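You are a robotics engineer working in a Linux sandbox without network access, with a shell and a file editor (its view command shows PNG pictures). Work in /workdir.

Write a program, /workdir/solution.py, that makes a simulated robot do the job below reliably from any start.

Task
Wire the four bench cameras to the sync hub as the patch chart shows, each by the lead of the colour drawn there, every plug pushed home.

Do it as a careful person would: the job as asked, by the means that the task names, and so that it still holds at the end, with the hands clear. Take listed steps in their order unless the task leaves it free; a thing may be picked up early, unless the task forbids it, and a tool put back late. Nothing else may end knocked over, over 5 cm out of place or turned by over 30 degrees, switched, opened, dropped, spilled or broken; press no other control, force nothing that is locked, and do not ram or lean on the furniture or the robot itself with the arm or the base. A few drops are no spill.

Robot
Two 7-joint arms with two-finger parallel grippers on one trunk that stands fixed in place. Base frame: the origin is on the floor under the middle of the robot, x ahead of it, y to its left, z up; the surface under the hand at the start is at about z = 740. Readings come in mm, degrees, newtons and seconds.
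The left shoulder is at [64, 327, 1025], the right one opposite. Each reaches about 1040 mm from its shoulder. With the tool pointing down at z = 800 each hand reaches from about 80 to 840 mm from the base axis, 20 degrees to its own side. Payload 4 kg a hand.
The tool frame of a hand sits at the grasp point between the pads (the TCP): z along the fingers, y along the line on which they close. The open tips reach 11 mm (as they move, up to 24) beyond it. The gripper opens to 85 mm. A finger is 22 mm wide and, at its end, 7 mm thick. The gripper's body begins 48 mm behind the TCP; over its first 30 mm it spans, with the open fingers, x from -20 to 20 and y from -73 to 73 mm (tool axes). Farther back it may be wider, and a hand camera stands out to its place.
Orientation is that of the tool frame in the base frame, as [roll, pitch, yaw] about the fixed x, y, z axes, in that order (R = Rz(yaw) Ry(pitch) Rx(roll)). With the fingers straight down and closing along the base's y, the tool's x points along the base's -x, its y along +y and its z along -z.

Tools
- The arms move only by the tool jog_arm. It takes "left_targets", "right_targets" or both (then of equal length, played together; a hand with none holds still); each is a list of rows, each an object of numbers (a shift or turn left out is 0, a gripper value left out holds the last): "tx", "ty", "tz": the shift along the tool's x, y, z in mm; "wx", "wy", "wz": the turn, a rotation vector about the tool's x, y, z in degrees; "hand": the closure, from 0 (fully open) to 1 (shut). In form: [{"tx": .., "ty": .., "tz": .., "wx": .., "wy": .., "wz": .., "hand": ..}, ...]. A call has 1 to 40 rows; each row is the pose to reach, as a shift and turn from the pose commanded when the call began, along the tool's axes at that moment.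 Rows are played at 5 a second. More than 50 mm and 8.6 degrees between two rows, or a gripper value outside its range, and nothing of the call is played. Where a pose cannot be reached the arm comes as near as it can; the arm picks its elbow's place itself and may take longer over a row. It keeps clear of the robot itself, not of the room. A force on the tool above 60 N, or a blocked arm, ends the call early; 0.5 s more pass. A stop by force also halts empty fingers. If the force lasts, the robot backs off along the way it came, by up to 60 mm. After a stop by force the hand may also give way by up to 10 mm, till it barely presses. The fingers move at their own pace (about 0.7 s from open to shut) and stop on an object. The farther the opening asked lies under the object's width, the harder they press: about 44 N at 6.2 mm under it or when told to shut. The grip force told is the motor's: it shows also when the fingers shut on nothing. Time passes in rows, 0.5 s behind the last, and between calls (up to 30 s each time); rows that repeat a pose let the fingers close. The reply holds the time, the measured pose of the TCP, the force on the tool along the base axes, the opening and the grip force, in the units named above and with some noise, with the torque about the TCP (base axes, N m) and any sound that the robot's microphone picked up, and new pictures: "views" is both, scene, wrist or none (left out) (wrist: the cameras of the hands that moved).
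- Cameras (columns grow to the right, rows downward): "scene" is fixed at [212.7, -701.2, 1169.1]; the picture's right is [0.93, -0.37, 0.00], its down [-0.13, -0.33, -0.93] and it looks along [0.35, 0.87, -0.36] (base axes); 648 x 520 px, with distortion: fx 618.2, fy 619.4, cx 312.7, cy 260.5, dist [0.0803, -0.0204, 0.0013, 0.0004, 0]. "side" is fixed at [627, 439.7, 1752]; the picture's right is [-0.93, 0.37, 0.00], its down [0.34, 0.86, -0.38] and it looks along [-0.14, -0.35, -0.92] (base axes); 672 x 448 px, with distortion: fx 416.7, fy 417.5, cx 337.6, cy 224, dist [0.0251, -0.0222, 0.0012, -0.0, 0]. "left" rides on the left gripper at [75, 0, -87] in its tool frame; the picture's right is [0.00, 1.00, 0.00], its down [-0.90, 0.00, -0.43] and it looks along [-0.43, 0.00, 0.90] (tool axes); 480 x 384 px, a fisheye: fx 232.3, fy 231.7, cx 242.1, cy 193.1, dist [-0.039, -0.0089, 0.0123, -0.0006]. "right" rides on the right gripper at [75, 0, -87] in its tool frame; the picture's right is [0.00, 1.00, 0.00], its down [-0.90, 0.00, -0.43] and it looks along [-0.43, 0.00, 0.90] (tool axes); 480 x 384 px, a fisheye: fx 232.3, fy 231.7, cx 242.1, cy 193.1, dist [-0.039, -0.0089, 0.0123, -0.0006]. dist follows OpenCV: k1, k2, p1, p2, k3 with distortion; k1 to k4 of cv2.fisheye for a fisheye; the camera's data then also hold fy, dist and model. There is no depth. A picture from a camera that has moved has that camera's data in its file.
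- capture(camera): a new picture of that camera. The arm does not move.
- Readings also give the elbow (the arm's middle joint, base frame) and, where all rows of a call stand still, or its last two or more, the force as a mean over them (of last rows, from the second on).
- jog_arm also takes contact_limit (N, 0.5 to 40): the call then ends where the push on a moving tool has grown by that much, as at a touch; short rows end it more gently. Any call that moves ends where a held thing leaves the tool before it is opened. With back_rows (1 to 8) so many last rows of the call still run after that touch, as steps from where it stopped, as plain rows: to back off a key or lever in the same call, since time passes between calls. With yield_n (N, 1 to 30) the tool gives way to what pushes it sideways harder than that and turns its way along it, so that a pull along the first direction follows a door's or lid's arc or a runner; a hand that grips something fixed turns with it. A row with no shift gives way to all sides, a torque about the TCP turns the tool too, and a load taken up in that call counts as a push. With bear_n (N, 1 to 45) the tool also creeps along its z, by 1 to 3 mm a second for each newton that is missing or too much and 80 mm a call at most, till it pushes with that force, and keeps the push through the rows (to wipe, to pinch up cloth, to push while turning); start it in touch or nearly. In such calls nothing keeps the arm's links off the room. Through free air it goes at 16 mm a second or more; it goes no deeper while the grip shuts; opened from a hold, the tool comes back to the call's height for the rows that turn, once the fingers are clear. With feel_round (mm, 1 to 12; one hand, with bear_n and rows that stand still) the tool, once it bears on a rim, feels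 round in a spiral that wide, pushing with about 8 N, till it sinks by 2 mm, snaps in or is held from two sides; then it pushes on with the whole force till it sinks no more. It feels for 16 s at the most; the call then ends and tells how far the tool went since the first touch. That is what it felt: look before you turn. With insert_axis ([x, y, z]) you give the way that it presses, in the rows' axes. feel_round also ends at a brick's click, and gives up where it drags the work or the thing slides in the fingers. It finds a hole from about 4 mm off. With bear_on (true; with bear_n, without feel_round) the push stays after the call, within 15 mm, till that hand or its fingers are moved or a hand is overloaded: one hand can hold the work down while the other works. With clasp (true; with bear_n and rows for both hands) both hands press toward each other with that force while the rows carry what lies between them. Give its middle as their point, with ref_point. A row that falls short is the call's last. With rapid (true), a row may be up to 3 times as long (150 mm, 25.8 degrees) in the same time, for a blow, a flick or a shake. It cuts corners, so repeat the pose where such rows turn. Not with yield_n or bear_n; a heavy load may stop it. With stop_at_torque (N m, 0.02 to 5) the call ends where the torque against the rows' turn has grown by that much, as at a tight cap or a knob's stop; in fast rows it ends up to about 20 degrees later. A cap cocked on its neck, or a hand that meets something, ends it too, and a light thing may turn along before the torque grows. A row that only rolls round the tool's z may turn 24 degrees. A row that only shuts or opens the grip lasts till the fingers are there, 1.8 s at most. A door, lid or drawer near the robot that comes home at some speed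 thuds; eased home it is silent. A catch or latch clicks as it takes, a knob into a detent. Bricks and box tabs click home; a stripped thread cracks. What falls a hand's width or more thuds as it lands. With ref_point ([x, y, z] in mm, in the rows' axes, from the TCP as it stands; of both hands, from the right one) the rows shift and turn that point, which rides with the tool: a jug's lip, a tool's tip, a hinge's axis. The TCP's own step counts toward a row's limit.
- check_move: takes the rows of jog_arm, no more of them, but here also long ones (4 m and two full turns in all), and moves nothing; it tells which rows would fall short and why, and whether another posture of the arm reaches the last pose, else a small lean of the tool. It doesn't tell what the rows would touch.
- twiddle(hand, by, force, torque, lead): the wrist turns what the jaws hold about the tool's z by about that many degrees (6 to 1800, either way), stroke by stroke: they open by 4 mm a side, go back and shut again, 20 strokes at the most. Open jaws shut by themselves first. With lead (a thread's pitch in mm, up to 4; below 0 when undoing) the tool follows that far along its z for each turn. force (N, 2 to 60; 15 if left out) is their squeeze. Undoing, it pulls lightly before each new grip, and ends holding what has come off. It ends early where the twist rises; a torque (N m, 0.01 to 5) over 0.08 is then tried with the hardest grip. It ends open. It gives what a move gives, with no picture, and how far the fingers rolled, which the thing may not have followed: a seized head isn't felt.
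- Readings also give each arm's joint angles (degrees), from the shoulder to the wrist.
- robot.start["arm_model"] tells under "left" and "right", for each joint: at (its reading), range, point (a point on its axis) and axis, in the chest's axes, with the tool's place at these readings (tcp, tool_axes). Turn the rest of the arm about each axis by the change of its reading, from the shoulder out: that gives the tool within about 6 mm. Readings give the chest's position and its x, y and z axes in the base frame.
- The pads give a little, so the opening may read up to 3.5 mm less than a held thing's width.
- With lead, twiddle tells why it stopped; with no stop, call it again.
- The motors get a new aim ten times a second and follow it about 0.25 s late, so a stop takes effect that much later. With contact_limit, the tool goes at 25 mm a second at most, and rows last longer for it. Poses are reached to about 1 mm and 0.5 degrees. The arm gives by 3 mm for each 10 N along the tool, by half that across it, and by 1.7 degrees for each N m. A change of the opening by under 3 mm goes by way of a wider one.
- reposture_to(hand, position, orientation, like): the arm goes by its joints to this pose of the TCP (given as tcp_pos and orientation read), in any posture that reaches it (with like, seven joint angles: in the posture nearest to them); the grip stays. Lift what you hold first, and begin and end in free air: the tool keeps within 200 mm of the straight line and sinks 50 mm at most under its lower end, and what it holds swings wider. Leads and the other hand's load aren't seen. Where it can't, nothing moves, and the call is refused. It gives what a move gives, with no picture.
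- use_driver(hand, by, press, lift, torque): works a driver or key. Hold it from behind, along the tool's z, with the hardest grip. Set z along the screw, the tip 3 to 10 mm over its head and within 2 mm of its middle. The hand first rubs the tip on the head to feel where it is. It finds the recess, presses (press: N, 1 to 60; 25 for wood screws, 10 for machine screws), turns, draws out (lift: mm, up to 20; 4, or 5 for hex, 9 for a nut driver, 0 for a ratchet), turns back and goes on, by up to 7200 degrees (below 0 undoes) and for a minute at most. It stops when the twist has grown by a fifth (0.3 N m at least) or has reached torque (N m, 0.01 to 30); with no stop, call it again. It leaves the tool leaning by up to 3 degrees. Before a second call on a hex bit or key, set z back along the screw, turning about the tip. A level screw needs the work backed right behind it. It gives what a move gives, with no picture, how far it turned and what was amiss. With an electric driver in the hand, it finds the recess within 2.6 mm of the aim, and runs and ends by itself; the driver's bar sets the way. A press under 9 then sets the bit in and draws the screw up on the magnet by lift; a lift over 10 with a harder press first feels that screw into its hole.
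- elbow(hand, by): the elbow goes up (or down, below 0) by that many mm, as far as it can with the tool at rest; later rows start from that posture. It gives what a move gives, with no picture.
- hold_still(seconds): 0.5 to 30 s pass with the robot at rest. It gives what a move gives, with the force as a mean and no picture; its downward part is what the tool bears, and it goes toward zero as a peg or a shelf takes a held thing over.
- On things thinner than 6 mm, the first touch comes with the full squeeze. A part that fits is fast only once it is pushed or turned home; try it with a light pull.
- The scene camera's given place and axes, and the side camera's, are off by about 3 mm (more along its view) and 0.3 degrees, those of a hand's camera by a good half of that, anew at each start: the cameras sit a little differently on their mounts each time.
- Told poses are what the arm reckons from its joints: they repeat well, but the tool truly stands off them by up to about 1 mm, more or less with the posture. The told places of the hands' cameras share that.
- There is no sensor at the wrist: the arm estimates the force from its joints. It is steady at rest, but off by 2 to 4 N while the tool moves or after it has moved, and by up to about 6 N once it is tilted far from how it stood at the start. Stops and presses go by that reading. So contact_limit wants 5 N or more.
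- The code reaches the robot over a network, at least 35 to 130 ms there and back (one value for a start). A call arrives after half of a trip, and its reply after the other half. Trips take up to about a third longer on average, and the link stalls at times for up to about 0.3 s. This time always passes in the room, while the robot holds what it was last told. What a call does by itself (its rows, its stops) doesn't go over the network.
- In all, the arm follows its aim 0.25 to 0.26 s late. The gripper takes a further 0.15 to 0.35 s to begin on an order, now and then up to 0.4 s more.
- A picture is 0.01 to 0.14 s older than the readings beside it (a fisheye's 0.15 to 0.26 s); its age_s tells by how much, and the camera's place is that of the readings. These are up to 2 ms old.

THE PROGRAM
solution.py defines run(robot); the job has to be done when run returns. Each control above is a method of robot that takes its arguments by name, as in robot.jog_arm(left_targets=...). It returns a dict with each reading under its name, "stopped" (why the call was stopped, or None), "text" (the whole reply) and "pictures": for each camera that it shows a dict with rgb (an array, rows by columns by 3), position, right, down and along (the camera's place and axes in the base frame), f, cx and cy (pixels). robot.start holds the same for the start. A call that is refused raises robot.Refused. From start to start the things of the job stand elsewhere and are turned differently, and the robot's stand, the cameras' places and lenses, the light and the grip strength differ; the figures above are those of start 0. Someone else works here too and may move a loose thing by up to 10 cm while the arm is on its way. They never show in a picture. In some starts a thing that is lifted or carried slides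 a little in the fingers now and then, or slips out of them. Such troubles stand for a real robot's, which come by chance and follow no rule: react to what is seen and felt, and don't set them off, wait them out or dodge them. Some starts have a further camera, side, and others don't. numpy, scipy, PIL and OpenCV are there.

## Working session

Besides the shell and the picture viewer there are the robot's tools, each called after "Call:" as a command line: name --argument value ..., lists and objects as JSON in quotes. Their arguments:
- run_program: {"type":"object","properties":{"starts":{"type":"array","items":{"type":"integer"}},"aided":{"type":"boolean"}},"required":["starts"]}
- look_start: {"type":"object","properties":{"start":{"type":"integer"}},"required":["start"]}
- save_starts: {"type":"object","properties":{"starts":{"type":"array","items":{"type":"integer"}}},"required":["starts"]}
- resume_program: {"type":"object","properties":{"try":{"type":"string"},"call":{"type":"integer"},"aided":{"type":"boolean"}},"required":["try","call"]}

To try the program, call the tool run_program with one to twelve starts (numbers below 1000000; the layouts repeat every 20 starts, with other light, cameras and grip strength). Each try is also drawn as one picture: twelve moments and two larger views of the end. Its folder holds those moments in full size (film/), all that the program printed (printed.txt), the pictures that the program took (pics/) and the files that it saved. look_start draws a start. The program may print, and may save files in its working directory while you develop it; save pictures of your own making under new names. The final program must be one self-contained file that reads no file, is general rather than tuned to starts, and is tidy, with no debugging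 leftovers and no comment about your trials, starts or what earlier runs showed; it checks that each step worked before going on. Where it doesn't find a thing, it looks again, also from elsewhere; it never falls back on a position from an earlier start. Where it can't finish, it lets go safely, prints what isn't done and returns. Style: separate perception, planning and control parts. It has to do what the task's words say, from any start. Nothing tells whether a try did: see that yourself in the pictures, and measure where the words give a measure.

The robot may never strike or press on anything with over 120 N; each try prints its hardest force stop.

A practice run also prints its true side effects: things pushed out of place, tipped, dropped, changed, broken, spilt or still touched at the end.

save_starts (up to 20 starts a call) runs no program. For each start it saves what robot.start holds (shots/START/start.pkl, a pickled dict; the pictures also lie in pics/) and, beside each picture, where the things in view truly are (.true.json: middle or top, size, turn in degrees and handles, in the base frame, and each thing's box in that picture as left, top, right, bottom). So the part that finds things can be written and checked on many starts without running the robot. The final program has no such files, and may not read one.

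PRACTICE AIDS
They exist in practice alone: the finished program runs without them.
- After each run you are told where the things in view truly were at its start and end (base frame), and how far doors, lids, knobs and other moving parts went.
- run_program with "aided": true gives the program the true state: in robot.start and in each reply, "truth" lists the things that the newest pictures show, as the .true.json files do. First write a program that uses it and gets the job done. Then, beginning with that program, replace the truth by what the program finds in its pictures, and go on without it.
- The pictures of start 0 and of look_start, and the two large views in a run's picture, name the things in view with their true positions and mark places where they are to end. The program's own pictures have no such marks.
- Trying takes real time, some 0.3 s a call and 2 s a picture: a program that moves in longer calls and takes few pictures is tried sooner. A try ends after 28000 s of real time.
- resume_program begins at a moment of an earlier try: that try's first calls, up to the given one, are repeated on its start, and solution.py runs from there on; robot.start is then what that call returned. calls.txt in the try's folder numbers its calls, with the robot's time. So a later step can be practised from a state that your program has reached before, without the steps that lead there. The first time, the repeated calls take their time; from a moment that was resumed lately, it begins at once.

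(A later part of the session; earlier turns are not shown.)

View /workdir/view/a319.png

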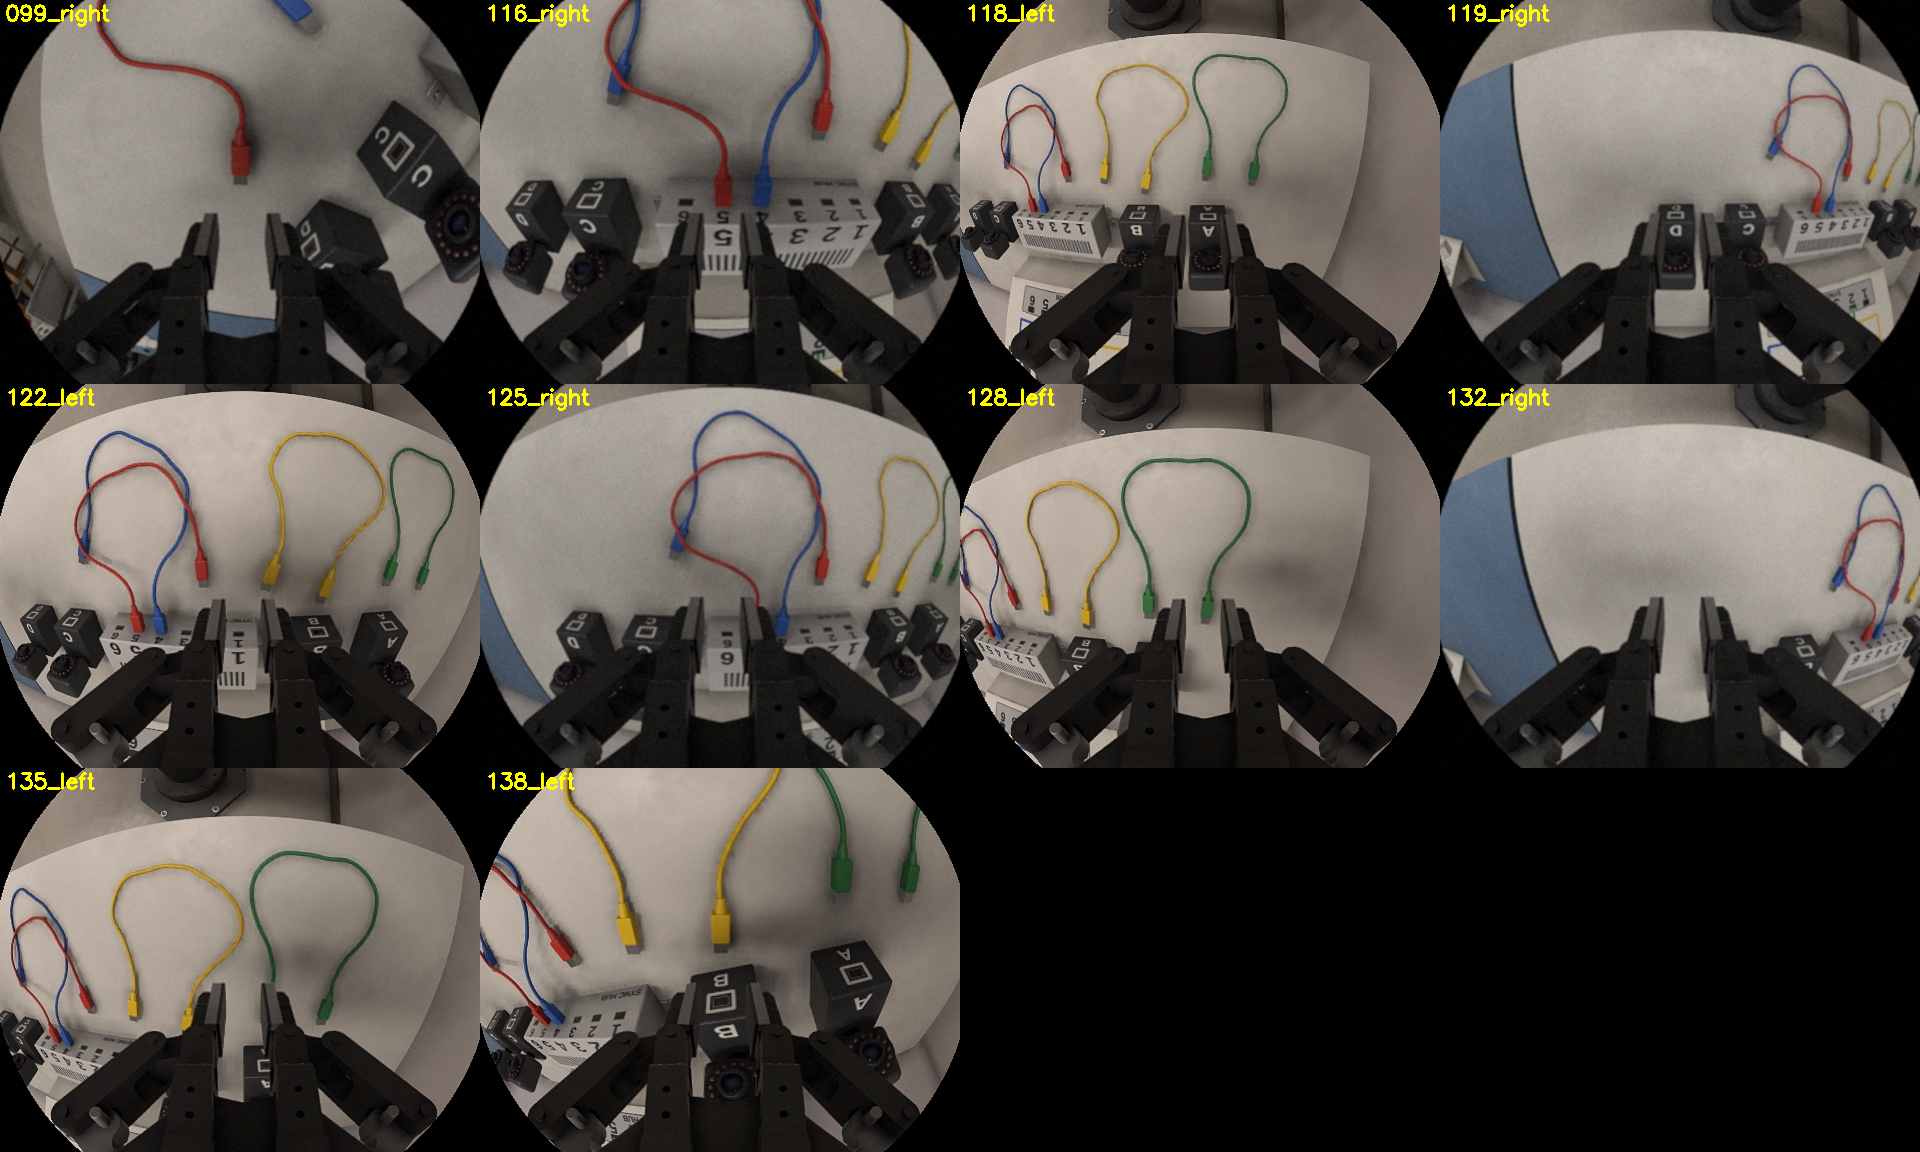

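```bash
cd /workdir; md5sum solution.py; md5sum runs/03[56]_start*/solution.py | cut -d' ' -f1 | sort | uniq -c; python3 -m py_compile solution.py && echo compiles; grep -nE 'open\(|pickle|imread|imwrite|truth|start [0-9]' solution.py; grep -H . runs/03[56]_start*/printed.txt | grep -v 'All four' | sed 's#runs/##; s#/printed.txt##' | cut -c1-150; grep -l 'All four' runs/03[56]_start*/printed.txt | wc -l
```

```text
390a1e894c0adcd7c6c8fefd2cafd442  solution.py
     24 390a1e894c0adcd7c6c8fefd2cafd442
compiles
035_start301:Setback: the yellow plug slipped out of the fingers.
035_start302:Setback: the red plug has slid in the fingers.
035_start304:Setback: the left hand fell short of its goal.
035_start309:Setback: the red plug slipped out of the fingers.
035_start310:Setback: the green plug slipped out of the fingers.
036_start312:Setback: the yellow plug slipped out of the fingers.
036_start315:Setback: the right hand was stopped: stopped in row 3 (right hand): the held thing left the tool; the commanded pose is now the measured 
036_start316:Setback: the left hand was stopped: stopped in row 3 (left hand): the held thing left the tool; the commanded pose is now the measured on
036_start318:Setback: the red plug slipped out of the fingers.
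036_start321:Setback: the green plug slipped out of the fingers.
036_start324:Setback: the green plug slipped out of the fingers.
036_start324:Setback: something is in the way of the left hand's fingers.
24
```

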